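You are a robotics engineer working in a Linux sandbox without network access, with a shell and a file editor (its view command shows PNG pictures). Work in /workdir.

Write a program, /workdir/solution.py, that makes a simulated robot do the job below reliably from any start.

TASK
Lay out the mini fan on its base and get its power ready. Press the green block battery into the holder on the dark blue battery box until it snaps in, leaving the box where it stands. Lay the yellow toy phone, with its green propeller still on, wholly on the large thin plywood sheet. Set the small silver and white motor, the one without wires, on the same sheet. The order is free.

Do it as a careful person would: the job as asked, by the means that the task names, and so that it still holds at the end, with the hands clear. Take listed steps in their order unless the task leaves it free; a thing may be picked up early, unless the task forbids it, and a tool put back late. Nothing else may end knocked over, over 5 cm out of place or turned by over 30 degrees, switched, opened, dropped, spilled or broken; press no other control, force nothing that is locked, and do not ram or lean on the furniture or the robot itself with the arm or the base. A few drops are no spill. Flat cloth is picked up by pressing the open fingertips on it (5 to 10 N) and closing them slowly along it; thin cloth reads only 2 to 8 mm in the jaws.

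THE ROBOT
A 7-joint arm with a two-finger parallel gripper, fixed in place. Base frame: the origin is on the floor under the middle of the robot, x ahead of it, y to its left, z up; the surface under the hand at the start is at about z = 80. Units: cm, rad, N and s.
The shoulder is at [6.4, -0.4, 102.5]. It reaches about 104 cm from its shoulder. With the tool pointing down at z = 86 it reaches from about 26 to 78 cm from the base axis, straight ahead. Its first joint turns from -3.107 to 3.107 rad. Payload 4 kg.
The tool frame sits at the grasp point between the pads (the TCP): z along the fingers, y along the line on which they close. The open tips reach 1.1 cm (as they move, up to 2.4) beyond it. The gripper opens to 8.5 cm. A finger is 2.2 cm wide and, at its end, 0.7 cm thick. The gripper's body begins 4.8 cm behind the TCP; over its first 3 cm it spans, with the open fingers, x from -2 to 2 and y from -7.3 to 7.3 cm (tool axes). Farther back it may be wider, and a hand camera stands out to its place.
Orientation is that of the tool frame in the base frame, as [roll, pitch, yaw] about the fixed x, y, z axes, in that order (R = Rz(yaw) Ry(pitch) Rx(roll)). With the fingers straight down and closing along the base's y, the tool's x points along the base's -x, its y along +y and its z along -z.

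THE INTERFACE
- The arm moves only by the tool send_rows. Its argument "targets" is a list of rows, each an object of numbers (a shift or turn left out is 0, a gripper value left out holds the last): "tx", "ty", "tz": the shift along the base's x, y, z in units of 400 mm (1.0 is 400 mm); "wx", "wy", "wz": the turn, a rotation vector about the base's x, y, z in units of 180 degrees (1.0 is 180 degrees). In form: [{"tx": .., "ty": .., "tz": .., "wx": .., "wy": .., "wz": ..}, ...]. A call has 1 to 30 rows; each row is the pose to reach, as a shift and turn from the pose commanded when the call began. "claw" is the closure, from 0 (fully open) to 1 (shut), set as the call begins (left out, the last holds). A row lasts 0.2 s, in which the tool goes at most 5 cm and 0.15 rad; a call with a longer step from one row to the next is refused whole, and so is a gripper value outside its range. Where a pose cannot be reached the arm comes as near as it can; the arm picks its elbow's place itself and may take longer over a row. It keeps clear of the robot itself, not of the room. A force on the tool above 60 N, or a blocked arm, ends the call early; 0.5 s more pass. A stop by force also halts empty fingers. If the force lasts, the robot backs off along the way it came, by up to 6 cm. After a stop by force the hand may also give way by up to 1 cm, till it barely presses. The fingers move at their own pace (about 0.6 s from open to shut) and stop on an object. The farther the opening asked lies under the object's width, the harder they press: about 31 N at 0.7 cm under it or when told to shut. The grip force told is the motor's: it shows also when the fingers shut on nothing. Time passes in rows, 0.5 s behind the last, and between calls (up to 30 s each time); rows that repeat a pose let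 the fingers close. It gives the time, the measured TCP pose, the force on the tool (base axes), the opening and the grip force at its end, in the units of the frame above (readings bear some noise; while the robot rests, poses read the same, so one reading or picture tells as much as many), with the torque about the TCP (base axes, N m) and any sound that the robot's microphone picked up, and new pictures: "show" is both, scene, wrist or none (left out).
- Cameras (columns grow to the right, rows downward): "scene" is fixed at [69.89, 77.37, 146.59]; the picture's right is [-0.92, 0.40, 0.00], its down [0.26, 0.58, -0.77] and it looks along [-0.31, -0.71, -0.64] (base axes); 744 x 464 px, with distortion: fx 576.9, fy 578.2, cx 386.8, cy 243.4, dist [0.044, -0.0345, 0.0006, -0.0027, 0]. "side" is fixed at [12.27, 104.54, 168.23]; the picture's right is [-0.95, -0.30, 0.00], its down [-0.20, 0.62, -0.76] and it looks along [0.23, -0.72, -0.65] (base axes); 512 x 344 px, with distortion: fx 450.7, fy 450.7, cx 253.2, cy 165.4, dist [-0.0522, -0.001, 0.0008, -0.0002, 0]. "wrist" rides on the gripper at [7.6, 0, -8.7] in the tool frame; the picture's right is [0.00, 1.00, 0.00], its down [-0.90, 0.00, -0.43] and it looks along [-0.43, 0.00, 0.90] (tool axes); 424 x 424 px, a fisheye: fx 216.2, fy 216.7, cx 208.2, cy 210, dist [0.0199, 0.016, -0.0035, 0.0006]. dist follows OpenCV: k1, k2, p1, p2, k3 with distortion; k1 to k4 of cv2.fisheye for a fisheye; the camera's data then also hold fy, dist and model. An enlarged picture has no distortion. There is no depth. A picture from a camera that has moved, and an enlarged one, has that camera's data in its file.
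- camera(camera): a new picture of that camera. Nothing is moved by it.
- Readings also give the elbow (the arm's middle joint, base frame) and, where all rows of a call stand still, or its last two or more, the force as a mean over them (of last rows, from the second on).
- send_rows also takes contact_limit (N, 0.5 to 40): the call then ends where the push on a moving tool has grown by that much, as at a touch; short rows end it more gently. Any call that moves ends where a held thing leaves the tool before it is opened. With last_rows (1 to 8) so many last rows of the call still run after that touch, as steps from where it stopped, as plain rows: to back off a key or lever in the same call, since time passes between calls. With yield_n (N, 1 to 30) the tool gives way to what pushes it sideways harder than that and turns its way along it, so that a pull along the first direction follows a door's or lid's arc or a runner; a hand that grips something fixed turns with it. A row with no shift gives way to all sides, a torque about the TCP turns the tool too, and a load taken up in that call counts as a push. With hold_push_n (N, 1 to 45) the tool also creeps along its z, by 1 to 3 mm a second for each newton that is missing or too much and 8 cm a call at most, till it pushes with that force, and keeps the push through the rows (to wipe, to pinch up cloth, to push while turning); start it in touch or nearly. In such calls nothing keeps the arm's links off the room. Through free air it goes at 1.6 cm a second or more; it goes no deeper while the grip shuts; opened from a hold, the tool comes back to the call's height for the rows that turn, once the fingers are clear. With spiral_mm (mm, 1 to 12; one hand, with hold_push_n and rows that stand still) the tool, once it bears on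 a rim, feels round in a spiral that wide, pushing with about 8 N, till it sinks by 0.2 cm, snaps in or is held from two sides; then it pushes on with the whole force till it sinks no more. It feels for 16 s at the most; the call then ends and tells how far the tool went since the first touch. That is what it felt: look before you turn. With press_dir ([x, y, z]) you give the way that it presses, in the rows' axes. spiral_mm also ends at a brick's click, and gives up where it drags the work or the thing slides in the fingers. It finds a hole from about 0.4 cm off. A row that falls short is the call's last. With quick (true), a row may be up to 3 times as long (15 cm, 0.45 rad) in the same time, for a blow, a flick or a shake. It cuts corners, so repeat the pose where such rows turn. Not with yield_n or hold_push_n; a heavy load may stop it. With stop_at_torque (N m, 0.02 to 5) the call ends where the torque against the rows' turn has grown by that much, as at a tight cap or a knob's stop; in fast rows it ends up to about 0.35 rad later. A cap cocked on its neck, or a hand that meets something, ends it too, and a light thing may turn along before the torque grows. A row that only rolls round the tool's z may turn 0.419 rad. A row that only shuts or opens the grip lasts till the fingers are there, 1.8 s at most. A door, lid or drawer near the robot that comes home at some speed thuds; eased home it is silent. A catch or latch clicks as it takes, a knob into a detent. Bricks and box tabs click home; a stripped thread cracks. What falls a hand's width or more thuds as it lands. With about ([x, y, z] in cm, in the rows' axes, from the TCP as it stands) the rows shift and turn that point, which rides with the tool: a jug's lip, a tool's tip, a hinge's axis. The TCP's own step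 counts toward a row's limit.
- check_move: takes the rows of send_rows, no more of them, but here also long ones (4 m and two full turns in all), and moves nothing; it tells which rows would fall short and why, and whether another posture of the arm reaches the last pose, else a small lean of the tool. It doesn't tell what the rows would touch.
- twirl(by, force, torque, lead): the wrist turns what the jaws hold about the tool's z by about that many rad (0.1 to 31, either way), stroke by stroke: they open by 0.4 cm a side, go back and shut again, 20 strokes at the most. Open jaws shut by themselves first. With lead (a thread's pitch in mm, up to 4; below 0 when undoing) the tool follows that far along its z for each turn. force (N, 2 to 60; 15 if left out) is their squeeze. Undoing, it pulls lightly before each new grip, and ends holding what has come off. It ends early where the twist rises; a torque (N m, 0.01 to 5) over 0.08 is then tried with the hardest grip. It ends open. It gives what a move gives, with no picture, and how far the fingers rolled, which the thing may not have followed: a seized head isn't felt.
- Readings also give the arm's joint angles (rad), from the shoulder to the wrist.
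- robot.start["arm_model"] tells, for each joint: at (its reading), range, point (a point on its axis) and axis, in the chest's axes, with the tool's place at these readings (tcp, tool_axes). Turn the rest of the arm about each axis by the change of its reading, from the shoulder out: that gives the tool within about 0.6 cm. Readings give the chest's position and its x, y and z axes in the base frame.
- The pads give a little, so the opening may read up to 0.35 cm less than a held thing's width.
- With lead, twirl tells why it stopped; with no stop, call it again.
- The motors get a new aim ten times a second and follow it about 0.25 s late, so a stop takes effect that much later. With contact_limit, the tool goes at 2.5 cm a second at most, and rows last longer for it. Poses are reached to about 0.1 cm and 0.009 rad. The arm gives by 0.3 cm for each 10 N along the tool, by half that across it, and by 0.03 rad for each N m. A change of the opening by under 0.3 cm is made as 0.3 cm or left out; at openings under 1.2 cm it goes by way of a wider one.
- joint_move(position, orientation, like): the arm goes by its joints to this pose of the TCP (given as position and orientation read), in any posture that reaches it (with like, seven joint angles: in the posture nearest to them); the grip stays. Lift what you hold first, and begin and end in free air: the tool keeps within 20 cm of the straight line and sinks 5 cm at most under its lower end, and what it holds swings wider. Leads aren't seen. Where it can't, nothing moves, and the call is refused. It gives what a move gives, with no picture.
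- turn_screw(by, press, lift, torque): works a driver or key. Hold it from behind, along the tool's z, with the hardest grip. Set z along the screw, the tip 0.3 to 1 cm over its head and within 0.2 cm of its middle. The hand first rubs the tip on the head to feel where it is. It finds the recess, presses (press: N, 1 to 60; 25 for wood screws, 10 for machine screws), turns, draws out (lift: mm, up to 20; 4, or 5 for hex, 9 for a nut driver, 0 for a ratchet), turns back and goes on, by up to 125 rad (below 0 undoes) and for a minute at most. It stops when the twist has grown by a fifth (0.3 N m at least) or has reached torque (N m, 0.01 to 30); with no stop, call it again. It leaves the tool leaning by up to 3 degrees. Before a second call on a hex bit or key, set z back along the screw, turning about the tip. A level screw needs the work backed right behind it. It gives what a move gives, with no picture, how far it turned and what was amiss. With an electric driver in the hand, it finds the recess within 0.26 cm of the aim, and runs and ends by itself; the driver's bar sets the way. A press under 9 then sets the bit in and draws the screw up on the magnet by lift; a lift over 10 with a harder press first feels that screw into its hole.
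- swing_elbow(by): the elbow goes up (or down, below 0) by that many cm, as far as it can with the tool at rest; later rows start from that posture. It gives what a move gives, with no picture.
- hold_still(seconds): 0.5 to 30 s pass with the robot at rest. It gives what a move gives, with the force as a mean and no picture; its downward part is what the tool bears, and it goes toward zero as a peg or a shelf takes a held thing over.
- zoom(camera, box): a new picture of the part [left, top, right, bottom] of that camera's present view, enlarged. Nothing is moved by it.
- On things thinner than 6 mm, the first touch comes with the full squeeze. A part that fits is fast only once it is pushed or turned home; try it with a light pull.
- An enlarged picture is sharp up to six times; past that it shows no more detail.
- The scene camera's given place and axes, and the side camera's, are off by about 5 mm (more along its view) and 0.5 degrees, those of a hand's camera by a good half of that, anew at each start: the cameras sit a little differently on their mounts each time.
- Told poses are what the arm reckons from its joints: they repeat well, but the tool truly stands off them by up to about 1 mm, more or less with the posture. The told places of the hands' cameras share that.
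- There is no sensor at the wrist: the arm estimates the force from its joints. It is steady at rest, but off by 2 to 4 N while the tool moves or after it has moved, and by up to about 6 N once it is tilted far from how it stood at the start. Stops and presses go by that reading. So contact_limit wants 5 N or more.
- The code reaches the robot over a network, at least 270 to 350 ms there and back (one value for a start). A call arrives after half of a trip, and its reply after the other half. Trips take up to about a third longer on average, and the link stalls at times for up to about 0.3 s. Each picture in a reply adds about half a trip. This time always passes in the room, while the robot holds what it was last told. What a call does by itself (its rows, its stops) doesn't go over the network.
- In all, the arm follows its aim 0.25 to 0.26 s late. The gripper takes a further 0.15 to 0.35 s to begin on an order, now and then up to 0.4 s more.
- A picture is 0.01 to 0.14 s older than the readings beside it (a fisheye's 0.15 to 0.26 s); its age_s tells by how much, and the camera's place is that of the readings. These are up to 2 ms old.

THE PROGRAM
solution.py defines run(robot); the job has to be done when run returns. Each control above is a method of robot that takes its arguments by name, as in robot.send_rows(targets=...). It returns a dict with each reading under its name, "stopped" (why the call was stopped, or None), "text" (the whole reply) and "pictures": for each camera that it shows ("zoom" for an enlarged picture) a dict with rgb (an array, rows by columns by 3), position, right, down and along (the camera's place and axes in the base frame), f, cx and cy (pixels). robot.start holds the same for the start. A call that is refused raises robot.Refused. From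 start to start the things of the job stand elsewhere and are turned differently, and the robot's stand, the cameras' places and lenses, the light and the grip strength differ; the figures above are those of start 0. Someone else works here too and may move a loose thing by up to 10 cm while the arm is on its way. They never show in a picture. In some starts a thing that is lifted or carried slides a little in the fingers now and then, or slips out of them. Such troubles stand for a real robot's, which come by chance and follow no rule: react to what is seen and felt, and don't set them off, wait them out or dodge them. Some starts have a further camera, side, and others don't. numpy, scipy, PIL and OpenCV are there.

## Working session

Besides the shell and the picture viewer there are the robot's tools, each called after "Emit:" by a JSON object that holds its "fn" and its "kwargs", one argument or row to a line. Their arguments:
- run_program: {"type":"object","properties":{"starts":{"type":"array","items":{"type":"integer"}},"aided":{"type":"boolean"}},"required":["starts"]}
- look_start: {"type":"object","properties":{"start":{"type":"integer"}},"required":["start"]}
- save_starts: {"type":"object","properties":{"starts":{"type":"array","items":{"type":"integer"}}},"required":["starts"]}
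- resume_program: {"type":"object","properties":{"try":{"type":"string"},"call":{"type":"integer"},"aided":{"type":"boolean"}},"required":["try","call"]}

Start 0 reads:
time_s: 0.0
position: [43.06, -7.65, 111.73]
orientation: [-3.141, 0.002, 3.141]
wrist_force: [0.0, 0.0, 0.0]
torque: [0.0, 0.0, 0.0]
gripper_width: 8.52
gripper_force: 0.1
joint angles: [0.827, 0.511, 1.698, 1.492, -0.511, 1.702, -2.325]
elbow: [21.21, 14.7, 138.9]
chest position: [0.01, 0.02, 102.48]
chest axes: [[1.0, 0.0, 0.0], [0.0, 1.0, 0.0], [0.0, 0.0, 1.0]]
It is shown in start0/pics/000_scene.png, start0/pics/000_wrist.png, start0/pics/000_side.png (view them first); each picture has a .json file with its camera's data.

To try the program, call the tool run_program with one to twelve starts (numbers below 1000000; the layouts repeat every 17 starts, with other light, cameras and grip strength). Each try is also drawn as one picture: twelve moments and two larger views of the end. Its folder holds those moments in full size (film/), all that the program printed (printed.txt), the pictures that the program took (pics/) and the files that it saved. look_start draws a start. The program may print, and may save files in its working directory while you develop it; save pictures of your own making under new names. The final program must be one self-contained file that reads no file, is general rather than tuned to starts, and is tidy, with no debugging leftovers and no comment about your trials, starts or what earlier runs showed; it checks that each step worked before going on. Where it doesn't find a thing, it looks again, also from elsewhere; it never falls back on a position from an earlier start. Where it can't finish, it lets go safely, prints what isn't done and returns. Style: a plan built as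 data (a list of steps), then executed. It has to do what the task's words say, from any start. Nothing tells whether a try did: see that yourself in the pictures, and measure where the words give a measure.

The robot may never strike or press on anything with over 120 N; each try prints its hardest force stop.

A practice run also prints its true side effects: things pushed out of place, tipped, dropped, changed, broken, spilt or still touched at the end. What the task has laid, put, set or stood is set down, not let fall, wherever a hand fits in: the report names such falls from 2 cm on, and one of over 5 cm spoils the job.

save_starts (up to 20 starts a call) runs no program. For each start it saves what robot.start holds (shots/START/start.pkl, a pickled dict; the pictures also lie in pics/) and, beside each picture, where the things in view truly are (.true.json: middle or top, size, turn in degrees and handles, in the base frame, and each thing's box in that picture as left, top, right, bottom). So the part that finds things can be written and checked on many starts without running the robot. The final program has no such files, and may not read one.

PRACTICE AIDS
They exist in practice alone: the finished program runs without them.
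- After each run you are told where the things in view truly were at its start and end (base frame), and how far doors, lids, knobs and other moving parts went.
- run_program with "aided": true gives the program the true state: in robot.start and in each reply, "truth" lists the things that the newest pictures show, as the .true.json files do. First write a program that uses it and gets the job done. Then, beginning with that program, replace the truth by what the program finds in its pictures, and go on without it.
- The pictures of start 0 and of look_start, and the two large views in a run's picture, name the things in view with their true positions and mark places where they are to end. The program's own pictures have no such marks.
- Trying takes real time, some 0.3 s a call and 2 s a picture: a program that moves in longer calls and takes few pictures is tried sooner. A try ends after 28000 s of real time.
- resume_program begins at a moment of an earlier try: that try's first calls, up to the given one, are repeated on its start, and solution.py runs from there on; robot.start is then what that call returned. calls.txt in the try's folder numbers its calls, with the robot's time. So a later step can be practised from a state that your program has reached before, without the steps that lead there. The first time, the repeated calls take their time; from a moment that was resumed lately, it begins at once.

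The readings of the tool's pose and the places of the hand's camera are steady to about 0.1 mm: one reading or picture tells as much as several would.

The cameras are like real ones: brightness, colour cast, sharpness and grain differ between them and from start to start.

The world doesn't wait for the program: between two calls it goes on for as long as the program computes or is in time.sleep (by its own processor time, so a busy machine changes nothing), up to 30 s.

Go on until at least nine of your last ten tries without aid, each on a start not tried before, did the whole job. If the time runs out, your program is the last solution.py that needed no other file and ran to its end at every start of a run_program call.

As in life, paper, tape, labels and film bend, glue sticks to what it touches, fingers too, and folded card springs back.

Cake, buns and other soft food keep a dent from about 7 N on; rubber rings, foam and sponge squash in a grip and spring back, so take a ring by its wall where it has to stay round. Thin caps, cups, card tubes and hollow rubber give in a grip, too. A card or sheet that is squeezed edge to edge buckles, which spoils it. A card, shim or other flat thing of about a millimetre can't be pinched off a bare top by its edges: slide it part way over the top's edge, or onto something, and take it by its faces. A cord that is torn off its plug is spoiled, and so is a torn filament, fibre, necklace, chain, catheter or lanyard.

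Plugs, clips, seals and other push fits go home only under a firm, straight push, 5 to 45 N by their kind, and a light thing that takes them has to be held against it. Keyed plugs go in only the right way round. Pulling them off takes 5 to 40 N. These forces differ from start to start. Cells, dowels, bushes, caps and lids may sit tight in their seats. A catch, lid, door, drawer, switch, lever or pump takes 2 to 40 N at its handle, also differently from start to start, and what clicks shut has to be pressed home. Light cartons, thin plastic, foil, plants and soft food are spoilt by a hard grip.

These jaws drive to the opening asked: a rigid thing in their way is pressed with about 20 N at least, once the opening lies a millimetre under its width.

```bash
cd /workdir && ls -laR . | head -50 && cat start0/pics/*.json && nproc && free -g && python3 -c "import cv2,scipy,numpy,sys;print(cv2.__version__,scipy.__version__,numpy.__version__,sys.version)"; pip list 2>/dev/null
```

```text
.:
total 16
drwxr-xr-x  4 agent agent 4096 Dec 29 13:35 .
drwxr-xr-x 22 root  root  4096 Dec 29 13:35 ..
drwxr-xr-x  2 agent agent 4096 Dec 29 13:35 pics
drwxr-xr-x  3 agent agent 4096 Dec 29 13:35 start0

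./pics:
total 8
drwxr-xr-x 2 agent agent 4096 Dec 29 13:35 .
drwxr-xr-x 4 agent agent 4096 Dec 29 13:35 ..

./start0:
total 12
drwxr-xr-x 3 agent agent 4096 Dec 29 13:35 .
drwxr-xr-x 4 agent agent 4096 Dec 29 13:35 ..
drwxr-xr-x 2 agent agent 4096 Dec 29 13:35 pics

./start0/pics:
total 1192
drwxr-xr-x 2 agent agent   4096 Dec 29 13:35 .
drwxr-xr-x 3 agent agent   4096 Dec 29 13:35 ..
-rw-r--r-- 1 agent agent    273 Jan  1  1970 000_scene.json
-rw-r--r-- 1 agent agent 582947 Jan  1  1970 000_scene.png
-rw-r--r-- 1 agent agent    276 Jan  1  1970 000_side.json
-rw-r--r-- 1 agent agent 316188 Jan  1  1970 000_side.png
-rw-r--r-- 1 agent agent    269 Jan  1  1970 000_wrist.json
-rw-r--r-- 1 agent agent 291108 Jan  1  1970 000_wrist.png
{"position": [69.89, 77.37, 146.59], "right": [-0.9152, 0.403, 0.0], "down": [0.2563, 0.5819, -0.7718], "along": [-0.3111, -0.7064, -0.6358], "f": 576.9, "cx": 386.8, "cy": 243.4, "fy": 578.2, "dist": [0.044, -0.0345, 0.0006, -0.0027, 0], "model": "radial", "age_s": 0.047}{"position": [12.27, 104.54, 168.23], "right": [-0.954, -0.2997, 0.0], "down": [-0.1962, 0.6244, -0.7561], "along": [0.2266, -0.7213, -0.6545], "f": 450.7, "cx": 253.2, "cy": 165.4, "fy": 450.7, "dist": [-0.0522, -0.001, 0.0008, -0.0002, 0], "model": "radial", "age_s": 0.049}{"position": [35.42, -7.62, 120.4], "right": [0.0006, 1.0, -0.0004], "down": [0.9023, -0.0004, 0.4309], "along": [0.4309, -0.0006, -0.9024], "f": 216.2, "cx": 208.2, "cy": 210.0, "fy": 216.7, "dist": [0.0199, 0.016, -0.0035, 0.0006], "model": "fisheye", "age_s": 0.232}2
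               total        used        free      shared  buff/cache   available
Mem:               3           0           3           0           0           3
Swap:              0           0           0
4.12.0 1.16.1 2.3.5 3.13.15 (main, Aug  5 2026, 12:25:43) [GCC 15.3.0]
```

View /workdir/start0/pics/000_scene.png

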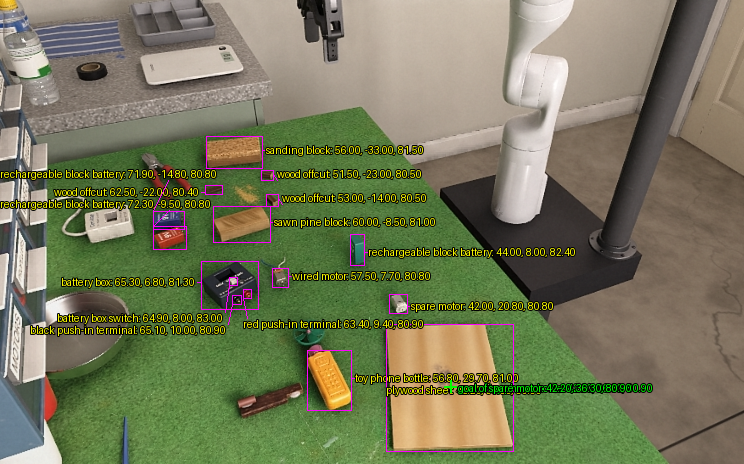

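View /workdir/start0/pics/000_wrist.png

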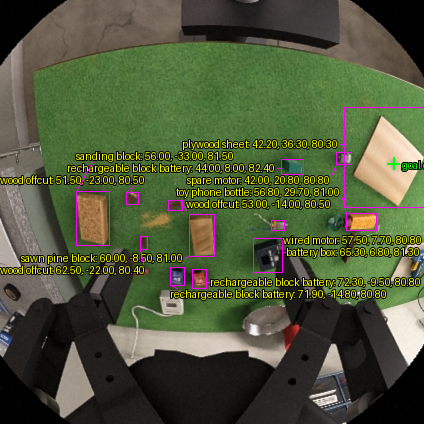

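View /workdir/start0/pics/000_side.png

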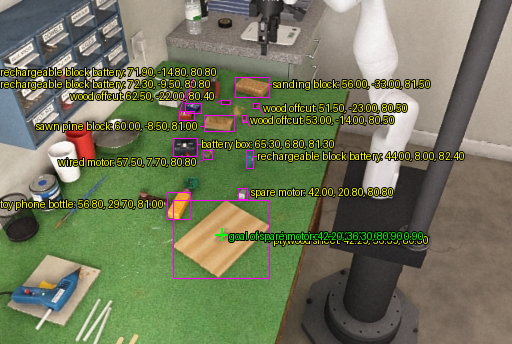

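Emit:
{"fn": "save_starts", "kwargs": {
  "starts": [0,1,2,3,4,5,6,7,8,9,10,11,12,13,14,15,16]
}}

```text
shots/0: start.pkl, pics/000_scene.true.json, pics/000_wrist.true.json, pics/000_side.true.json
shots/1: start.pkl, pics/000_scene.true.json, pics/000_wrist.true.json, pics/000_side.true.json
shots/2: start.pkl, pics/000_scene.true.json, pics/000_wrist.true.json, pics/000_side.true.json
shots/3: start.pkl, pics/000_scene.true.json, pics/000_wrist.true.json, pics/000_side.true.json
shots/4: start.pkl, pics/000_scene.true.json, pics/000_wrist.true.json, pics/000_side.true.json
shots/5: start.pkl, pics/000_scene.true.json, pics/000_wrist.true.json, pics/000_side.true.json
shots/6: start.pkl, pics/000_scene.true.json, pics/000_wrist.true.json, pics/000_side.true.json
shots/7: start.pkl, pics/000_scene.true.json, pics/000_wrist.true.json, pics/000_side.true.json
shots/8: start.pkl, pics/000_scene.true.json, pics/000_wrist.true.json, pics/000_side.true.json
shots/9: start.pkl, pics/000_scene.true.json, pics/000_wrist.true.json, pics/000_side.true.json
shots/10: start.pkl, pics/000_scene.true.json, pics/000_wrist.true.json, pics/000_side.true.json
shots/11: start.pkl, pics/000_scene.true.json, pics/000_wrist.true.json, pics/000_side.true.json
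shots/12: start.pkl, pics/000_scene.true.json, pics/000_wrist.true.json, pics/000_side.true.json
shots/13: start.pkl, pics/000_scene.true.json, pics/000_wrist.true.json, pics/000_side.true.json
shots/14: start.pkl, pics/000_scene.true.json, pics/000_wrist.true.json, pics/000_side.true.json
shots/15: start.pkl, pics/000_scene.true.json, pics/000_wrist.true.json, pics/000_side.true.json
shots/16: start.pkl, pics/000_scene.true.json, pics/000_wrist.true.json, pics/000_side.true.json
```

```bash
cd /workdir && ls shots/0 shots/0/pics; cat shots/0/pics/000_scene.true.json; echo; python3 -c "
import pickle
d=pickle.load(open('shots/0/start.pkl','rb'))
for k,v in d.items():
    if k=='pictures':
        for c,p in v.items(): print(c,{a:(b.shape if a=='rgb' else b) for a,b in p.items()})
    else: print(k,repr(v))
"
```

```text
shots/0:
pics
start.pkl

shots/0/pics:
000_scene.json
000_scene.png
000_scene.true.json
000_side.json
000_side.png
000_side.true.json
000_wrist.json
000_wrist.png
000_wrist.true.json
{"time_s": 0.0, "things": [{"name": "battery box", "centre": [65.3, 6.8, 81.3], "size": [6.6, 5.7, 2.6], "yaw": -160.0, "tilt": 0, "foot_top_z": [80.0, 82.6], "box": [201, 261, 258, 309]}, {"name": "toy phone bottle", "centre": [56.8, 29.7, 81.0], "size": [2.1, 3.4, 9.6], "yaw": 87.0, "tilt": 90, "foot_top_z": [80.0, 82.1], "box": [307, 350, 351, 410]}, {"name": "plywood sheet", "centre": [42.2, 36.3, 80.3], "size": [20.0, 15.0, 0.6], "yaw": -111.0, "tilt": 0, "foot_top_z": [80.0, 80.6], "box": [386, 324, 513, 451]}, {"name": "spare motor", "centre": [42.0, 20.8, 80.8], "size": [1.6, 2.0, 2.9], "yaw": -90.0, "tilt": 90, "foot_top_z": [80.0, 81.6], "box": [389, 294, 407, 313]}, {"name": "rechargeable block battery", "centre": [44.0, 8.0, 82.4], "size": [2.6, 1.7, 4.8], "yaw":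 -90.0, "tilt": 0, "foot_top_z": [80.0, 84.8], "box": [350, 234, 364, 265]}, {"name": "wood offcut", "centre": [53.0, -14.0, 80.5], "size": [2.6, 1.1, 1.0], "yaw": -75.0, "tilt": 0, "foot_top_z": [80.0, 81.0], "box": [266, 194, 278, 206]}, {"name": "sawn pine block", "centre": [60.0, -8.5, 81.0], "size": [9.0, 4.5, 2.0], "yaw": 5.0, "tilt": 0, "foot_top_z": [80.0, 82.0], "box": [213, 206, 270, 242]}, {"name": "wood offcut", "centre": [51.5, -23.0, 80.5], "size": [1.8, 1.5, 1.0], "yaw": -35.0, "tilt": 0, "foot_top_z": [80.0, 81.0], "box": [261, 170, 273, 180]}, {"name": "wired motor", "centre": [57.5, 7.7, 80.8], "size": [1.6, 2.0, 2.9], "yaw": 90.0, "tilt": 90, "foot_top_z": [80.0, 81.6], "box": [272, 268, 288, 287]}, {"name": "battery box switch", "centre": [64.9, 8.0, 83.0], "moves": "slides", "axis": [-0.94, -0.34, 0.0], "now": -0.0, "shut_open": [0.0, 0.8], "box": [229, 277, 237, 285]}, {"name": "wood offcut", "centre": [62.5, -22.0, 80.4], "size": [3.0, 0.9, 0.9], "yaw": 5.0, "tilt": 0, "foot_top_z": [80.0, 80.9], "box": [205, 185, 222, 194]}, {"name": "red push-in terminal", "centre": [63.4, 9.4, 80.9], "moves": "turns", "axis": [-0.34, 0.94, 0.0], "pivot": [63.5, 9.1, 80.9], "now": 0.0, "shut_open": [0.0, 90.0], "box": [243, 289, 251, 298]}, {"name": "sanding block", "centre": [56.0, -33.0, 81.5], "size": [11.0, 6.2, 3.0], "yaw": -10.0, "tilt": 0, "foot_top_z": [80.0, 83.0], "box": [206, 136, 262, 168]}, {"name": "black push-in terminal", "centre": [65.1, 10.0, 80.9], "moves": "turns", "axis": [-0.34, 0.94, 0.0], "pivot": [65.2, 9.8, 80.9], "now": -0.0, "shut_open": [0.0, 90.0], "box": [232, 295, 241, 304]}, {"name": "rechargeable block battery", "centre": [72.3, -9.5, 80.8], "size": [2.6, 1.7, 4.8], "yaw": -78.0, "tilt": 90, "foot_top_z": [80.0, 81.7], "box": [153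, 226, 186, 249]}, {"name": "rechargeable block battery", "centre": [71.9, -14.8, 80.8], "size": [2.6, 1.7, 4.8], "yaw": -98.0, "tilt": 90, "foot_top_z": [80.0, 81.7], "box": [153, 211, 184, 229]}]}
stopped None
text 'time_s: 0.0\nposition: [43.06, -7.65, 111.73]\norientation: [-3.141, 0.002, 3.141]\nwrist_force: [0.0, 0.0, 0.0]\ntorque: [0.0, 0.0, 0.0]\ngripper_width: 8.52\ngripper_force: 0.1\njoint angles: [0.827, 0.511, 1.698, 1.492, -0.511, 1.702, -2.325]\nelbow: [21.21, 14.7, 138.9]\nchest position: [0.01, 0.02, 102.48]\nchest axes: [[1.0, 0.0, 0.0], [0.0, 1.0, 0.0], [0.0, 0.0, 1.0]]'
time_s 0.0
position [43.06, -7.65, 111.73]
orientation [-3.141, 0.002, 3.141]
wrist_force [0.0, 0.0, 0.0]
torque [0.0, 0.0, 0.0]
gripper_width 8.52
gripper_force 0.1
joint angles [0.827, 0.511, 1.698, 1.492, -0.511, 1.702, -2.325]
elbow [21.21, 14.7, 138.9]
chest position [0.01, 0.02, 102.48]
chest axes [[1.0, 0.0, 0.0], [0.0, 1.0, 0.0], [0.0, 0.0, 1.0]]
scene {'position': array([ 69.89,  77.37, 146.59]), 'right': array([-0.9152,  0.403 ,  0.    ]), 'down': array([ 0.2563,  0.5819, -0.7718]), 'along': array([-0.3111, -0.7064, -0.6358]), 'f': 576.9, 'cx': 386.8, 'cy': 243.4, 'fy': 578.2, 'dist': array([ 0.044 , -0.0345,  0.0006, -0.0027,  0.    ]), 'model': 'radial', 'age_s': 0.047, 'rgb': (464, 744, 3)}
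wrist {'position': array([ 35.42,  -7.62, 120.4 ]), 'right': array([ 6.e-04,  1.e+00, -4.e-04]), 'down': array([ 9.023e-01, -4.000e-04,  4.309e-01]), 'along': array([ 4.309e-01, -6.000e-04, -9.024e-01]), 'f': 216.2, 'cx': 208.2, 'cy': 210.0, 'fy': 216.7, 'dist': array([ 0.0199,  0.016 , -0.0035,  0.0006]), 'model': 'fisheye', 'age_s': 0.232, 'rgb': (424, 424, 3)}
side {'position': array([ 12.27, 104.54, 168.23]), 'right': array([-0.954 , -0.2997,  0.    ]), 'down': array([-0.1962,  0.6244, -0.7561]), 'along': array([ 0.2266, -0.7213, -0.6545]), 'f': 450.7, 'cx': 253.2, 'cy': 165.4, 'fy': 450.7, 'dist': array([-0.0522, -0.001 ,  0.0008, -0.0002,  0.    ]), 'model': 'radial', 'age_s': 0.049, 'rgb': (344, 512, 3)}
arm_model {'at': [0.82746, 0.51103, 1.69873, 1.49191, -0.51191, 1.70135, -2.3246], 'range': [[-3.05433, 3.05433], [-2.19911, 2.19911], [-3.05433, 3.05433], [0.03491, 2.53073], [-3.05433, 3.05433], [-2.04204, 2.04204], [-3.05433, 3.05433]], 'point': [[6.0, 0.0, -12.84], [6.4, -0.36, 0.0], [13.83, 6.78, 18.35], [21.22, 14.7, 36.39], [35.81, 0.0, 38.81], [43.01, -7.64, 40.2], [43.04, -7.63, 23.45]], 'axis': [[0.0, 0.0, 1.0], [-0.7362, 0.6768, 0.0], [-0.331, -0.36, -0.8722], [0.6794, 0.5506, -0.4851], [-0.6789, 0.7224, -0.131], [0.7287, 0.6849, 0.0006], [-0.001, 0.0002, 1.0]], 'slides': [False, False, False, False, False, False, False], 'tcp': [43.06, -7.64, 9.25], 'tool_axes': [[-1.0, -0.0007, -0.001], [-0.0007, 1.0, -0.0002], [0.001, -0.0002, -1.0]]}
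```

```bash
cd /workdir && cat > summ.py <<'E'
import json,glob,pickle,sys
for s in map(int,sys.argv[1:]):
    T={}
    for c in ('scene','wrist','side'):
        try: t=json.load(open(f'shots/{s}/pics/000_{c}.true.json'))
        except: continue
        for x in t['things']: T[(x['name'],tuple(x['centre']))]=x
    d=pickle.load(open(f'shots/{s}/start.pkl','rb'))
    print('==',s,d['position'],d['orientation'],list(d['pictures']), d['chest position'], d['pictures']['scene']['position'], d['pictures']['scene']['rgb'].shape)
    for k in sorted(T):
        x=T[k]
        if 'size' in x: print('   ',x['name'],x['centre'],x['size'],x['yaw'],x['tilt'],x['foot_top_z'])
E
python3 summ.py $(seq 0 16)
python3 -c "
from PIL import Image
for k,rg in enumerate([range(0,6),range(6,12),range(12,17)]):
    W=Image.new('RGB',(1500,1410))
    for i,s in enumerate(rg):
        im=Image.open(f'shots/{s}/pics/000_scene.png'); W.paste(im,((i%2)*750,(i//2)*470))
    W.save(f'pics/m{k}.png')
"
```

```text
== 0 [43.06, -7.65, 111.73] [-3.141, 0.002, 3.141] ['scene', 'wrist', 'side'] [0.01, 0.02, 102.48] [ 69.89  77.37 146.59] (464, 744, 3)
    battery box [65.3, 6.8, 81.3] [6.6, 5.7, 2.6] -160.0 0 [80.0, 82.6]
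    plywood sheet [42.2, 36.3, 80.3] [20.0, 15.0, 0.6] -111.0 0 [80.0, 80.6]
    rechargeable block battery [44.0, 8.0, 82.4] [2.6, 1.7, 4.8] -90.0 0 [80.0, 84.8]
    rechargeable block battery [71.9, -14.8, 80.8] [2.6, 1.7, 4.8] -98.0 90 [80.0, 81.7]
    rechargeable block battery [72.3, -9.5, 80.8] [2.6, 1.7, 4.8] -78.0 90 [80.0, 81.7]
    sanding block [56.0, -33.0, 81.5] [11.0, 6.2, 3.0] -10.0 0 [80.0, 83.0]
    sawn pine block [60.0, -8.5, 81.0] [9.0, 4.5, 2.0] 5.0 0 [80.0, 82.0]
    spare motor [42.0, 20.8, 80.8] [1.6, 2.0, 2.9] -90.0 90 [80.0, 81.6]
    toy phone bottle [56.8, 29.7, 81.0] [2.1, 3.4, 9.6] 87.0 90 [80.0, 82.1]
    wired motor [57.5, 7.7, 80.8] [1.6, 2.0, 2.9] 90.0 90 [80.0, 81.6]
    wood offcut [51.5, -23.0, 80.5] [1.8, 1.5, 1.0] -35.0 0 [80.0, 81.0]
    wood offcut [53.0, -14.0, 80.5] [2.6, 1.1, 1.0] -75.0 0 [80.0, 81.0]
    wood offcut [62.5, -22.0, 80.4] [3.0, 0.9, 0.9] 5.0 0 [80.0, 80.9]
== 1 [17.82, 33.17, 112.68] [-3.142, 0.0, -3.142] ['scene', 'wrist', 'side'] [-0.01, 0.01, 102.47] [ 67.97 -47.7  142.74] (464, 744, 3)
    battery box [69.6, 1.3, 81.3] [6.6, 5.7, 2.6] 147.0 0 [80.0, 82.6]
    plywood sheet [31.1, 52.1, 80.3] [20.0, 15.0, 0.6] -140.0 0 [80.0, 80.6]
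    rechargeable block battery [39.0, 8.0, 82.4] [2.6, 1.7, 4.8] -90.0 0 [80.0, 84.8]
    spare motor [37.0, 20.8, 80.8] [1.6, 2.0, 2.9] -90.0 90 [80.0, 81.6]
    toy phone bottle [51.8, 29.7, 81.0] [2.1, 3.4, 9.6] 87.0 90 [80.0, 82.1]
== 2 [41.33, -9.72, 112.4] [-3.141, 0.0, 3.14] ['scene', 'wrist', 'side'] [-0.01, 0.01, 102.46] [ 69.62 -22.32 161.5 ] (464, 744, 3)
    battery box [64.4, 1.7, 81.3] [6.6, 5.7, 2.6] -8.0 0 [80.0, 82.6]
    plywood sheet [42.7, 45.6, 80.3] [20.0, 15.0, 0.6] 97.0 0 [80.0, 80.6]
    rechargeable block battery [44.0, 8.0, 82.4] [2.6, 1.7, 4.8] -90.0 0 [80.0, 84.8]
    sanding block [56.0, -33.0, 81.5] [11.0, 6.2, 3.0] -10.0 0 [80.0, 83.0]
    sawn pine block [60.0, -8.5, 81.0] [9.0, 4.5, 2.0] 5.0 0 [80.0, 82.0]
    spare motor [42.0, 20.8, 80.8] [1.6, 2.0, 2.9] -90.0 90 [80.0, 81.6]
    toy phone bottle [56.8, 29.7, 81.0] [2.1, 3.4, 9.6] 87.0 90 [80.0, 82.1]
    wired motor [57.5, 7.7, 80.8] [1.6, 2.0, 2.9] 90.0 90 [80.0, 81.6]
    wood offcut [51.5, -23.0, 80.5] [1.8, 1.5, 1.0] -35.0 0 [80.0, 81.0]
    wood offcut [53.0, -14.0, 80.5] [2.6, 1.1, 1.0] -75.0 0 [80.0, 81.0]
    wood offcut [62.5, -22.0, 80.4] [3.0, 0.9, 0.9] 5.0 0 [80.0, 80.9]
== 3 [38.19, 25.45, 112.53] [-3.141, 0.0, 3.142] ['scene', 'wrist', 'side'] [-0.0, 0.0, 102.48] [ 59.78 -26.86 163.94] (464, 744, 3)
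    battery box [73.9, 3.6, 81.3] [6.6, 5.7, 2.6] 119.0 0 [80.0, 82.6]
    plywood sheet [46.9, 55.5, 80.3] [20.0, 15.0, 0.6] -17.0 0 [80.0, 80.6]
    rechargeable block battery [49.0, 8.0, 82.4] [2.6, 1.7, 4.8] -90.0 0 [80.0, 84.8]
    ringed propeller [61.9, 21.6, 81.6] [4.6, 4.5, 0.6] -90.0 0 [81.3, 81.9]
    spare motor [47.0, 20.8, 80.8] [1.6, 2.0, 2.9] -90.0 90 [80.0, 81.6]
    stalked bottle cap [62.1, 23.6, 81.0] [2.0, 2.0, 4.6] 89.0 90 [80.0, 82.1]
    toy phone bottle [61.8, 29.7, 81.0] [2.1, 3.4, 9.6] 87.0 90 [80.0, 82.1]
    wired motor [62.5, 7.7, 80.8] [1.6, 2.0, 2.9] 90.0 90 [80.0, 81.6]
== 4 [34.12, 30.85, 109.12] [-3.141, 0.0, 3.141] ['scene', 'wrist', 'side'] [-0.0, -0.0, 102.47] [-22.98  51.87 161.76] (464, 744, 3)
    battery box [61.6, 6.9, 81.3] [6.6, 5.7, 2.6] 130.0 0 [80.0, 82.6]
    notched wooden stick [59.8, 29.9, 80.9] [2.0, 8.4, 1.8] -90.0 0 [80.0, 81.8]
    plywood sheet [26.3, 53.7, 80.3] [20.0, 15.0, 0.6] -53.0 0 [80.0, 80.6]
    rechargeable block battery [39.0, 8.0, 82.4] [2.6, 1.7, 4.8] -90.0 0 [80.0, 84.8]
    ringed propeller [51.9, 21.6, 81.6] [4.6, 4.5, 0.6] -90.0 0 [81.3, 81.9]
    spare motor [37.0, 20.8, 80.8] [1.6, 2.0, 2.9] -90.0 90 [80.0, 81.6]
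    stalked bottle cap [52.1, 23.6, 81.0] [2.0, 2.0, 4.6] 89.0 90 [80.0, 82.1]
    toy phone bottle [51.8, 29.7, 81.0] [2.1, 3.4, 9.6] 87.0 90 [80.0, 82.1]
    wired motor [52.5, 7.7, 80.8] [1.6, 2.0, 2.9] 90.0 90 [80.0, 81.6]
== 5 [45.98, 1.02, 111.46] [3.14, 0.0, -3.14] ['scene', 'wrist', 'side'] [0.01, 0.01, 102.47] [ -6.06  68.07 165.11] (464, 744, 3)
    aa battery [83.7, 8.3, 113.6] [5.0, 1.4, 1.5] 0.0 13 [112.7, 114.5]
    aa battery [83.7, 10.8, 113.6] [5.0, 1.4, 1.5] 0.0 13 [112.7, 114.5]
    aa battery [83.7, 13.3, 113.6] [5.0, 1.4, 1.5] 0.0 13 [112.7, 114.5]
    battery box [69.8, 6.8, 81.3] [6.6, 5.7, 2.6] 89.0 0 [80.0, 82.6]
    plywood sheet [26.2, 52.3, 80.3] [20.0, 15.0, 0.6] -23.0 0 [80.0, 80.6]
    rechargeable block battery [39.0, 13.0, 82.4] [2.6, 1.7, 4.8] -90.0 0 [80.0, 84.8]
    rechargeable block battery [66.9, -9.8, 80.8] [2.6, 1.7, 4.8] -98.0 90 [80.0, 81.7]
    rechargeable block battery [67.3, -4.5, 80.8] [2.6, 1.7, 4.8] -78.0 90 [80.0, 81.7]
    ringed propeller [51.9, 26.6, 81.6] [4.6, 4.5, 0.6] -90.0 0 [81.3, 81.9]
    sawn pine block [55.0, -3.5, 81.0] [9.0, 4.5, 2.0] 5.0 0 [80.0, 82.0]
    spare motor [37.0, 25.8, 80.8] [1.6, 2.0, 2.9] -90.0 90 [80.0, 81.6]
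    toy phone bottle [51.8, 34.7, 81.0] [2.1, 3.4, 9.6] 87.0 90 [80.0, 82.1]
    wired motor [52.5, 12.7, 80.8] [1.6, 2.0, 2.9] 90.0 90 [80.0, 81.6]
    wood offcut [46.5, -18.0, 80.5] [1.8, 1.5, 1.0] -35.0 0 [80.0, 81.0]
    wood offcut [48.0, -9.0, 80.5] [2.6, 1.1, 1.0] -75.0 0 [80.0, 81.0]
    wood offcut [57.5, -17.0, 80.4] [3.0, 0.9, 0.9] 5.0 0 [80.0, 80.9]
== 6 [45.42, 7.06, 107.75] [3.142, 0.0, -3.141] ['scene', 'wrist', 'side'] [0.01, 0.0, 102.47] [ 74.44 107.93 145.97] (464, 744, 3)
    battery box [51.0, 3.4, 81.3] [6.6, 5.7, 2.6] -3.0 0 [80.0, 82.6]
    plywood sheet [32.4, 68.9, 80.3] [20.0, 15.0, 0.6] -57.0 0 [80.0, 80.6]
    push-on toy wheel [87.2, 19.6, 105.5] [3.0, 2.9, 0.7] -90.0 0 [105.2, 105.9]
    rechargeable block battery [44.0, 13.0, 82.4] [2.6, 1.7, 4.8] -90.0 0 [80.0, 84.8]
    rechargeable block battery [71.9, -9.8, 80.8] [2.6, 1.7, 4.8] -98.0 90 [80.0, 81.7]
    rechargeable block battery [72.3, -4.5, 80.8] [2.6, 1.7, 4.8] -78.0 90 [80.0, 81.7]
    ringed propeller [56.9, 26.6, 81.6] [4.6, 4.5, 0.6] -90.0 0 [81.3, 81.9]
    sawn pine block [60.0, -3.5, 81.0] [9.0, 4.5, 2.0] 5.0 0 [80.0, 82.0]
    spare motor [42.0, 25.8, 80.8] [1.6, 2.0, 2.9] -90.0 90 [80.0, 81.6]
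    stalked bottle cap [57.1, 28.6, 81.0] [2.0, 2.0, 4.6] 89.0 90 [80.0, 82.1]
    toy phone bottle [56.8, 34.7, 81.0] [2.1, 3.4, 9.6] 87.0 90 [80.0, 82.1]
    wired motor [57.5, 12.7, 80.8] [1.6, 2.0, 2.9] 90.0 90 [80.0, 81.6]
    wood offcut [51.5, -18.0, 80.5] [1.8, 1.5, 1.0] -35.0 0 [80.0, 81.0]
    wood offcut [53.0, -9.0, 80.5] [2.6, 1.1, 1.0] -75.0 0 [80.0, 81.0]
    wood offcut [62.5, -17.0, 80.4] [3.0, 0.9, 0.9] 5.0 0 [80.0, 80.9]
== 7 [44.12, -0.3, 107.79] [-3.141, 0.0, -3.142] ['scene', 'wrist', 'side'] [-0.0, -0.01, 102.5] [ 86.1  118.33 182.99] (464, 744, 3)
    battery box [70.6, 8.1, 81.3] [6.6, 5.7, 2.6] -95.0 0 [80.0, 82.6]
    pliers [70.3, -26.3, 80.8] [17.3, 4.0, 1.6] -75.0 1 [79.8, 81.7]
    plywood sheet [33.7, 62.5, 80.3] [20.0, 15.0, 0.6] 154.0 0 [80.0, 80.6]
    rechargeable block battery [44.0, 13.0, 82.4] [2.6, 1.7, 4.8] -90.0 0 [80.0, 84.8]
    rechargeable block battery [71.9, -9.8, 80.8] [2.6, 1.7, 4.8] -98.0 90 [80.0, 81.7]
    rechargeable block battery [72.3, -4.5, 80.8] [2.6, 1.7, 4.8] -78.0 90 [80.0, 81.7]
    ringed propeller [56.9, 26.6, 81.6] [4.6, 4.5, 0.6] -90.0 0 [81.3, 81.9]
    sanding block [56.0, -28.0, 81.5] [11.0, 6.2, 3.0] -10.0 0 [80.0, 83.0]
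    sawn pine block [60.0, -3.5, 81.0] [9.0, 4.5, 2.0] 5.0 0 [80.0, 82.0]
    spare motor [42.0, 25.8, 80.8] [1.6, 2.0, 2.9] -90.0 90 [80.0, 81.6]
    stalked bottle cap [57.1, 28.6, 81.0] [2.0, 2.0, 4.6] 89.0 90 [80.0, 82.1]
    toy phone bottle [56.8, 34.7, 81.0] [2.1, 3.4, 9.6] 87.0 90 [80.0, 82.1]
    wired motor [57.5, 12.7, 80.8] [1.6, 2.0, 2.9] 90.0 90 [80.0, 81.6]
    wood offcut [51.5, -18.0, 80.5] [1.8, 1.5, 1.0] -35.0 0 [80.0, 81.0]
    wood offcut [53.0, -9.0, 80.5] [2.6, 1.1, 1.0] -75.0 0 [80.0, 81.0]
    wood offcut [62.5, -17.0, 80.4] [3.0, 0.9, 0.9] 5.0 0 [80.0, 80.9]
== 8 [53.88, 6.94, 100.99] [3.142, 0.0, 3.142] ['scene', 'wrist', 'side'] [-0.01, -0.01, 102.48] [ 81.65  69.58 141.15] (464, 744, 3)
    battery box [55.2, 2.8, 81.3] [6.6, 5.7, 2.6] -74.0 0 [80.0, 82.6]
    notched wooden stick [69.8, 24.9, 80.9] [2.0, 8.4, 1.8] -90.0 0 [80.0, 81.8]
    plywood sheet [35.7, 38.1, 80.3] [20.0, 15.0, 0.6] -78.0 0 [80.0, 80.6]
    rechargeable block battery [49.0, 3.0, 82.4] [2.6, 1.7, 4.8] -90.0 0 [80.0, 84.8]
    rechargeable block battery [77.3, -14.5, 80.8] [2.6, 1.7, 4.8] -78.0 90 [80.0, 81.7]
    ringed propeller [61.9, 16.6, 81.6] [4.6, 4.5, 0.6] -90.0 0 [81.3, 81.9]
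    sawn pine block [65.0, -13.5, 81.0] [9.0, 4.5, 2.0] 5.0 0 [80.0, 82.0]
    spare motor [47.0, 15.8, 80.8] [1.6, 2.0, 2.9] -90.0 90 [80.0, 81.6]
    stalked bottle cap [62.1, 18.6, 81.0] [2.0, 2.0, 4.6] 89.0 90 [80.0, 82.1]
    toy phone bottle [61.8, 24.7, 81.0] [2.1, 3.4, 9.6] 87.0 90 [80.0, 82.1]
    wired motor [62.5, 2.7, 80.8] [1.6, 2.0, 2.9] 90.0 90 [80.0, 81.6]
    wood offcut [58.0, -19.0, 80.5] [2.6, 1.1, 1.0] -75.0 0 [80.0, 81.0]
== 9 [40.36, 15.55, 105.3] [3.141, 0.0, 3.142] ['scene', 'wrist', 'side'] [-0.0, 0.01, 102.48] [ 91.6  -31.01 143.07] (464, 744, 3)
    battery box [72.7, 4.6, 81.3] [6.6, 5.7, 2.6] 79.0 0 [80.0, 82.6]
    notched wooden stick [69.8, 34.9, 80.9] [2.0, 8.4, 1.8] -90.0 0 [80.0, 81.8]
    plywood sheet [44.6, 44.8, 80.3] [20.0, 15.0, 0.6] 29.0 0 [80.0, 80.6]
    rechargeable block battery [49.0, 13.0, 82.4] [2.6, 1.7, 4.8] -90.0 0 [80.0, 84.8]
    ringed propeller [61.9, 26.6, 81.6] [4.6, 4.5, 0.6] -90.0 0 [81.3, 81.9]
    sawn pine block [65.0, -3.5, 81.0] [9.0, 4.5, 2.0] 5.0 0 [80.0, 82.0]
    spare motor [47.0, 25.8, 80.8] [1.6, 2.0, 2.9] -90.0 90 [80.0, 81.6]
    stalked bottle cap [62.1, 28.6, 81.0] [2.0, 2.0, 4.6] 89.0 90 [80.0, 82.1]
    toy phone bottle [61.8, 34.7, 81.0] [2.1, 3.4, 9.6] 87.0 90 [80.0, 82.1]
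    wired motor [62.5, 12.7, 80.8] [1.6, 2.0, 2.9] 90.0 90 [80.0, 81.6]
    wood offcut [58.0, -9.0, 80.5] [2.6, 1.1, 1.0] -75.0 0 [80.0, 81.0]
== 10 [24.97, 38.56, 108.58] [-3.14, 0.0, -3.141] ['scene', 'wrist', 'side'] [-0.01, -0.02, 102.48] [ 58.48 -31.43 174.5 ] (464, 744, 3)
    battery box [84.7, -8.0, 81.3] [6.6, 5.7, 2.6] -176.0 0 [80.0, 82.6]
    plywood sheet [45.5, 50.5, 80.3] [20.0, 15.0, 0.6] 27.0 0 [80.0, 80.6]
    spare motor [47.0, 15.8, 80.8] [1.6, 2.0, 2.9] -90.0 90 [80.0, 81.6]
    toy phone bottle [61.8, 24.7, 81.0] [2.1, 3.4, 9.6] 87.0 90 [80.0, 82.1]
== 11 [36.69, 27.76, 110.7] [3.142, 0.0, 3.142] ['scene', 'wrist', 'side'] [-0.0, -0.0, 102.48] [ 86.44  67.75 162.8 ] (464, 744, 3)
    battery box [70.0, 0.1, 81.3] [6.6, 5.7, 2.6] 10.0 0 [80.0, 82.6]
    plywood sheet [45.2, 49.1, 80.3] [20.0, 15.0, 0.6] -42.0 0 [80.0, 80.6]
    rechargeable block battery [49.0, 8.0, 82.4] [2.6, 1.7, 4.8] -90.0 0 [80.0, 84.8]
    ringed propeller [61.9, 21.6, 81.6] [4.6, 4.5, 0.6] -90.0 0 [81.3, 81.9]
    spare motor [47.0, 20.8, 80.8] [1.6, 2.0, 2.9] -90.0 90 [80.0, 81.6]
    stalked bottle cap [62.1, 23.6, 81.0] [2.0, 2.0, 4.6] 89.0 90 [80.0, 82.1]
    toy phone bottle [61.8, 29.7, 81.0] [2.1, 3.4, 9.6] 87.0 90 [80.0, 82.1]
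    wired motor [62.5, 7.7, 80.8] [1.6, 2.0, 2.9] 90.0 90 [80.0, 81.6]
== 12 [48.57, 24.36, 104.28] [3.141, 0.0, 3.14] ['scene', 'wrist', 'side'] [0.02, -0.02, 102.5] [ -2.77  57.36 153.25] (464, 744, 3)
    battery box [65.5, -0.2, 81.3] [6.6, 5.7, 2.6] -163.0 0 [80.0, 82.6]
    bottle top [87.2, 25.3, 113.5] [3.0, 3.0, 1.2] -90.0 0 [112.9, 114.1]
    bottle top [87.2, 29.3, 113.5] [3.0, 3.0, 1.2] -90.0 0 [112.9, 114.1]
    notched wooden stick [64.8, 29.9, 80.9] [2.0, 8.4, 1.8] -90.0 0 [80.0, 81.8]
    plywood sheet [41.3, 35.5, 80.3] [20.0, 15.0, 0.6] -38.0 0 [80.0, 80.6]
    push-on toy wheel [87.2, 14.6, 105.5] [3.0, 2.9, 0.7] -90.0 0 [105.2, 105.9]
    push-on toy wheel [87.2, 18.6, 105.5] [3.0, 2.9, 0.7] -90.0 0 [105.2, 105.9]
    rechargeable block battery [44.0, 8.0, 82.4] [2.6, 1.7, 4.8] -90.0 0 [80.0, 84.8]
    ringed propeller [56.9, 21.6, 81.6] [4.6, 4.5, 0.6] -90.0 0 [81.3, 81.9]
    ringed propeller [87.7, 27.3, 105.4] [4.6, 4.5, 0.6] -90.0 0 [105.2, 105.7]
    sawn pine block [60.0, -8.5, 81.0] [9.0, 4.5, 2.0] 5.0 0 [80.0, 82.0]
    small push-on pulley [86.9, 8.1, 105.5] [1.4, 1.4, 0.7] -90.0 0 [105.2, 105.9]
    spare motor [42.0, 20.8, 80.8] [1.6, 2.0, 2.9] -90.0 90 [80.0, 81.6]
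    stalked bottle cap [57.1, 23.6, 81.0] [2.0, 2.0, 4.6] 89.0 90 [80.0, 82.1]
    toy phone bottle [56.8, 29.7, 81.0] [2.1, 3.4, 9.6] 87.0 90 [80.0, 82.1]
    wired motor [57.5, 7.7, 80.8] [1.6, 2.0, 2.9] 90.0 90 [80.0, 81.6]
== 13 [46.01, 14.65, 106.8] [3.141, 0.0, -3.141] ['scene', 'wrist', 'side'] [-0.0, 0.01, 102.46] [-17.74  77.95 195.33] (464, 744, 3)
    aa battery [88.7, 8.3, 113.6] [5.0, 1.4, 1.5] 0.0 13 [112.7, 114.5]
    battery box [70.0, 7.7, 81.3] [6.6, 5.7, 2.6] 178.0 0 [80.0, 82.6]
    bottle top [87.1, 25.4, 113.5] [3.0, 3.0, 1.2] -90.0 0 [112.9, 114.1]
    notched wooden stick [64.8, 29.9, 80.9] [2.0, 8.4, 1.8] -90.0 0 [80.0, 81.8]
    plywood sheet [34.5, 56.6, 80.3] [20.0, 15.0, 0.6] -68.0 0 [80.0, 80.6]
    push-on toy wheel [87.1, 14.7, 105.5] [3.0, 2.9, 0.7] -90.0 0 [105.2, 105.9]
    push-on toy wheel [87.1, 18.7, 105.5] [3.0, 2.9, 0.7] -90.0 0 [105.2, 105.9]
    rechargeable block battery [44.0, 8.0, 82.4] [2.6, 1.7, 4.8] -90.0 0 [80.0, 84.8]
    ringed propeller [56.9, 21.7, 81.6] [4.6, 4.5, 0.6] -90.0 0 [81.3, 81.9]
    ringed propeller [87.6, 27.4, 105.4] [4.6, 4.5, 0.6] -90.0 0 [105.2, 105.7]
    sawn pine block [60.0, -8.5, 81.0] [9.0, 4.5, 2.0] 5.0 0 [80.0, 82.0]
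    spare motor [42.0, 20.8, 80.8] [1.6, 2.0, 2.9] -90.0 90 [80.0, 81.6]
    stalked bottle cap [57.1, 23.6, 81.0] [2.0, 2.0, 4.6] 89.0 90 [80.0, 82.1]
    toy phone bottle [56.8, 29.7, 81.0] [2.1, 3.4, 9.6] 87.0 90 [80.0, 82.1]
    wired motor [57.5, 7.7, 80.8] [1.6, 2.0, 2.9] 90.0 90 [80.0, 81.6]
    wood offcut [53.0, -14.0, 80.5] [2.6, 1.1, 1.0] -75.0 0 [80.0, 81.0]
== 14 [44.64, -11.07, 109.52] [3.141, 0.0, -3.142] ['scene', 'wrist', 'side'] [0.01, 0.0, 102.47] [ 78.18  56.37 158.24] (464, 744, 3)
    battery box [66.1, 0.1, 81.3] [6.6, 5.7, 2.6] -177.0 0 [80.0, 82.6]
    plywood sheet [32.2, 30.2, 80.3] [20.0, 15.0, 0.6] -33.0 0 [80.0, 80.6]
    rechargeable block battery [44.0, 3.0, 82.4] [2.6, 1.7, 4.8] -90.0 0 [80.0, 84.8]
    rechargeable block battery [72.3, -14.5, 80.8] [2.6, 1.7, 4.8] -78.0 90 [80.0, 81.7]
    sanding block [56.0, -38.0, 81.5] [11.0, 6.2, 3.0] -10.0 0 [80.0, 83.0]
    sawn pine block [60.0, -13.5, 81.0] [9.0, 4.5, 2.0] 5.0 0 [80.0, 82.0]
    spare motor [42.0, 15.8, 80.8] [1.6, 2.0, 2.9] -90.0 90 [80.0, 81.6]
    toy phone bottle [56.8, 24.7, 81.0] [2.1, 3.4, 9.6] 87.0 90 [80.0, 82.1]
    wired motor [57.5, 2.7, 80.8] [1.6, 2.0, 2.9] 90.0 90 [80.0, 81.6]
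    wood offcut [51.5, -28.0, 80.5] [1.8, 1.5, 1.0] -35.0 0 [80.0, 81.0]
    wood offcut [53.0, -19.0, 80.5] [2.6, 1.1, 1.0] -75.0 0 [80.0, 81.0]
    wood offcut [62.5, -27.0, 80.4] [3.0, 0.9, 0.9] 5.0 0 [80.0, 80.9]
== 15 [38.85, 24.61, 111.29] [3.142, 0.0, 3.141] ['scene', 'wrist', 'side'] [0.01, 0.02, 102.49] [ 82.86 -33.55 153.05] (464, 744, 3)
    battery box [70.9, 0.5, 81.3] [6.6, 5.7, 2.6] 105.0 0 [80.0, 82.6]
    notched wooden stick [69.8, 29.9, 80.9] [2.0, 8.4, 1.8] -90.0 0 [80.0, 81.8]
    plywood sheet [35.0, 21.1, 80.3] [20.0, 15.0, 0.6] -86.0 0 [80.0, 80.6]
    rechargeable block battery [49.0, 8.0, 82.4] [2.6, 1.7, 4.8] -90.0 0 [80.0, 84.8]
    ringed propeller [61.9, 21.6, 81.6] [4.6, 4.5, 0.6] -90.0 0 [81.3, 81.9]
    spare motor [47.0, 20.8, 80.8] [1.6, 2.0, 2.9] -90.0 90 [80.0, 81.6]
    stalked bottle cap [62.1, 23.6, 81.0] [2.0, 2.0, 4.6] 89.0 90 [80.0, 82.1]
    toy phone bottle [61.8, 29.7, 81.0] [2.1, 3.4, 9.6] 87.0 90 [80.0, 82.1]
    wired motor [62.5, 7.7, 80.8] [1.6, 2.0, 2.9] 90.0 90 [80.0, 81.6]
== 16 [39.37, 23.74, 110.04] [-3.141, 0.002, -3.142] ['scene', 'wrist', 'side'] [0.0, -0.01, 102.47] [-28.01  67.14 141.82] (464, 744, 3)
    battery box [62.9, 1.3, 81.3] [6.6, 5.7, 2.6] 55.0 0 [80.0, 82.6]
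    bottle top [82.2, 20.3, 113.5] [3.0, 3.0, 1.2] -90.0 0 [112.9, 114.1]
    bottle top [82.2, 24.3, 113.5] [3.0, 3.0, 1.2] -90.0 0 [112.9, 114.1]
    notched wooden stick [59.8, 24.9, 80.9] [2.0, 8.4, 1.8] -90.0 0 [80.0, 81.8]
    plywood sheet [22.9, 41.5, 80.3] [20.0, 15.0, 0.6] -90.0 0 [80.0, 80.6]
    push-on toy wheel [82.2, 13.6, 105.5] [3.0, 2.9, 0.7] -90.0 0 [105.2, 105.9]
    rechargeable block battery [39.0, 3.0, 82.4] [2.6, 1.7, 4.8] -90.0 0 [80.0, 84.8]
    ringed propeller [51.9, 16.6, 81.6] [4.6, 4.5, 0.6] -90.0 0 [81.3, 81.9]
    ringed propeller [82.7, 22.3, 105.4] [4.6, 4.5, 0.6] -90.0 0 [105.2, 105.7]
    spare motor [37.0, 15.8, 80.8] [1.6, 2.0, 2.9] -90.0 90 [80.0, 81.6]
    stalked bottle cap [52.1, 18.6, 81.0] [2.0, 2.0, 4.6] 89.0 90 [80.0, 82.1]
    toy phone bottle [51.8, 24.7, 81.0] [2.1, 3.4, 9.6] 87.0 90 [80.0, 82.1]
    wired motor [52.5, 2.7, 80.8] [1.6, 2.0, 2.9] 90.0 90 [80.0, 81.6]
```

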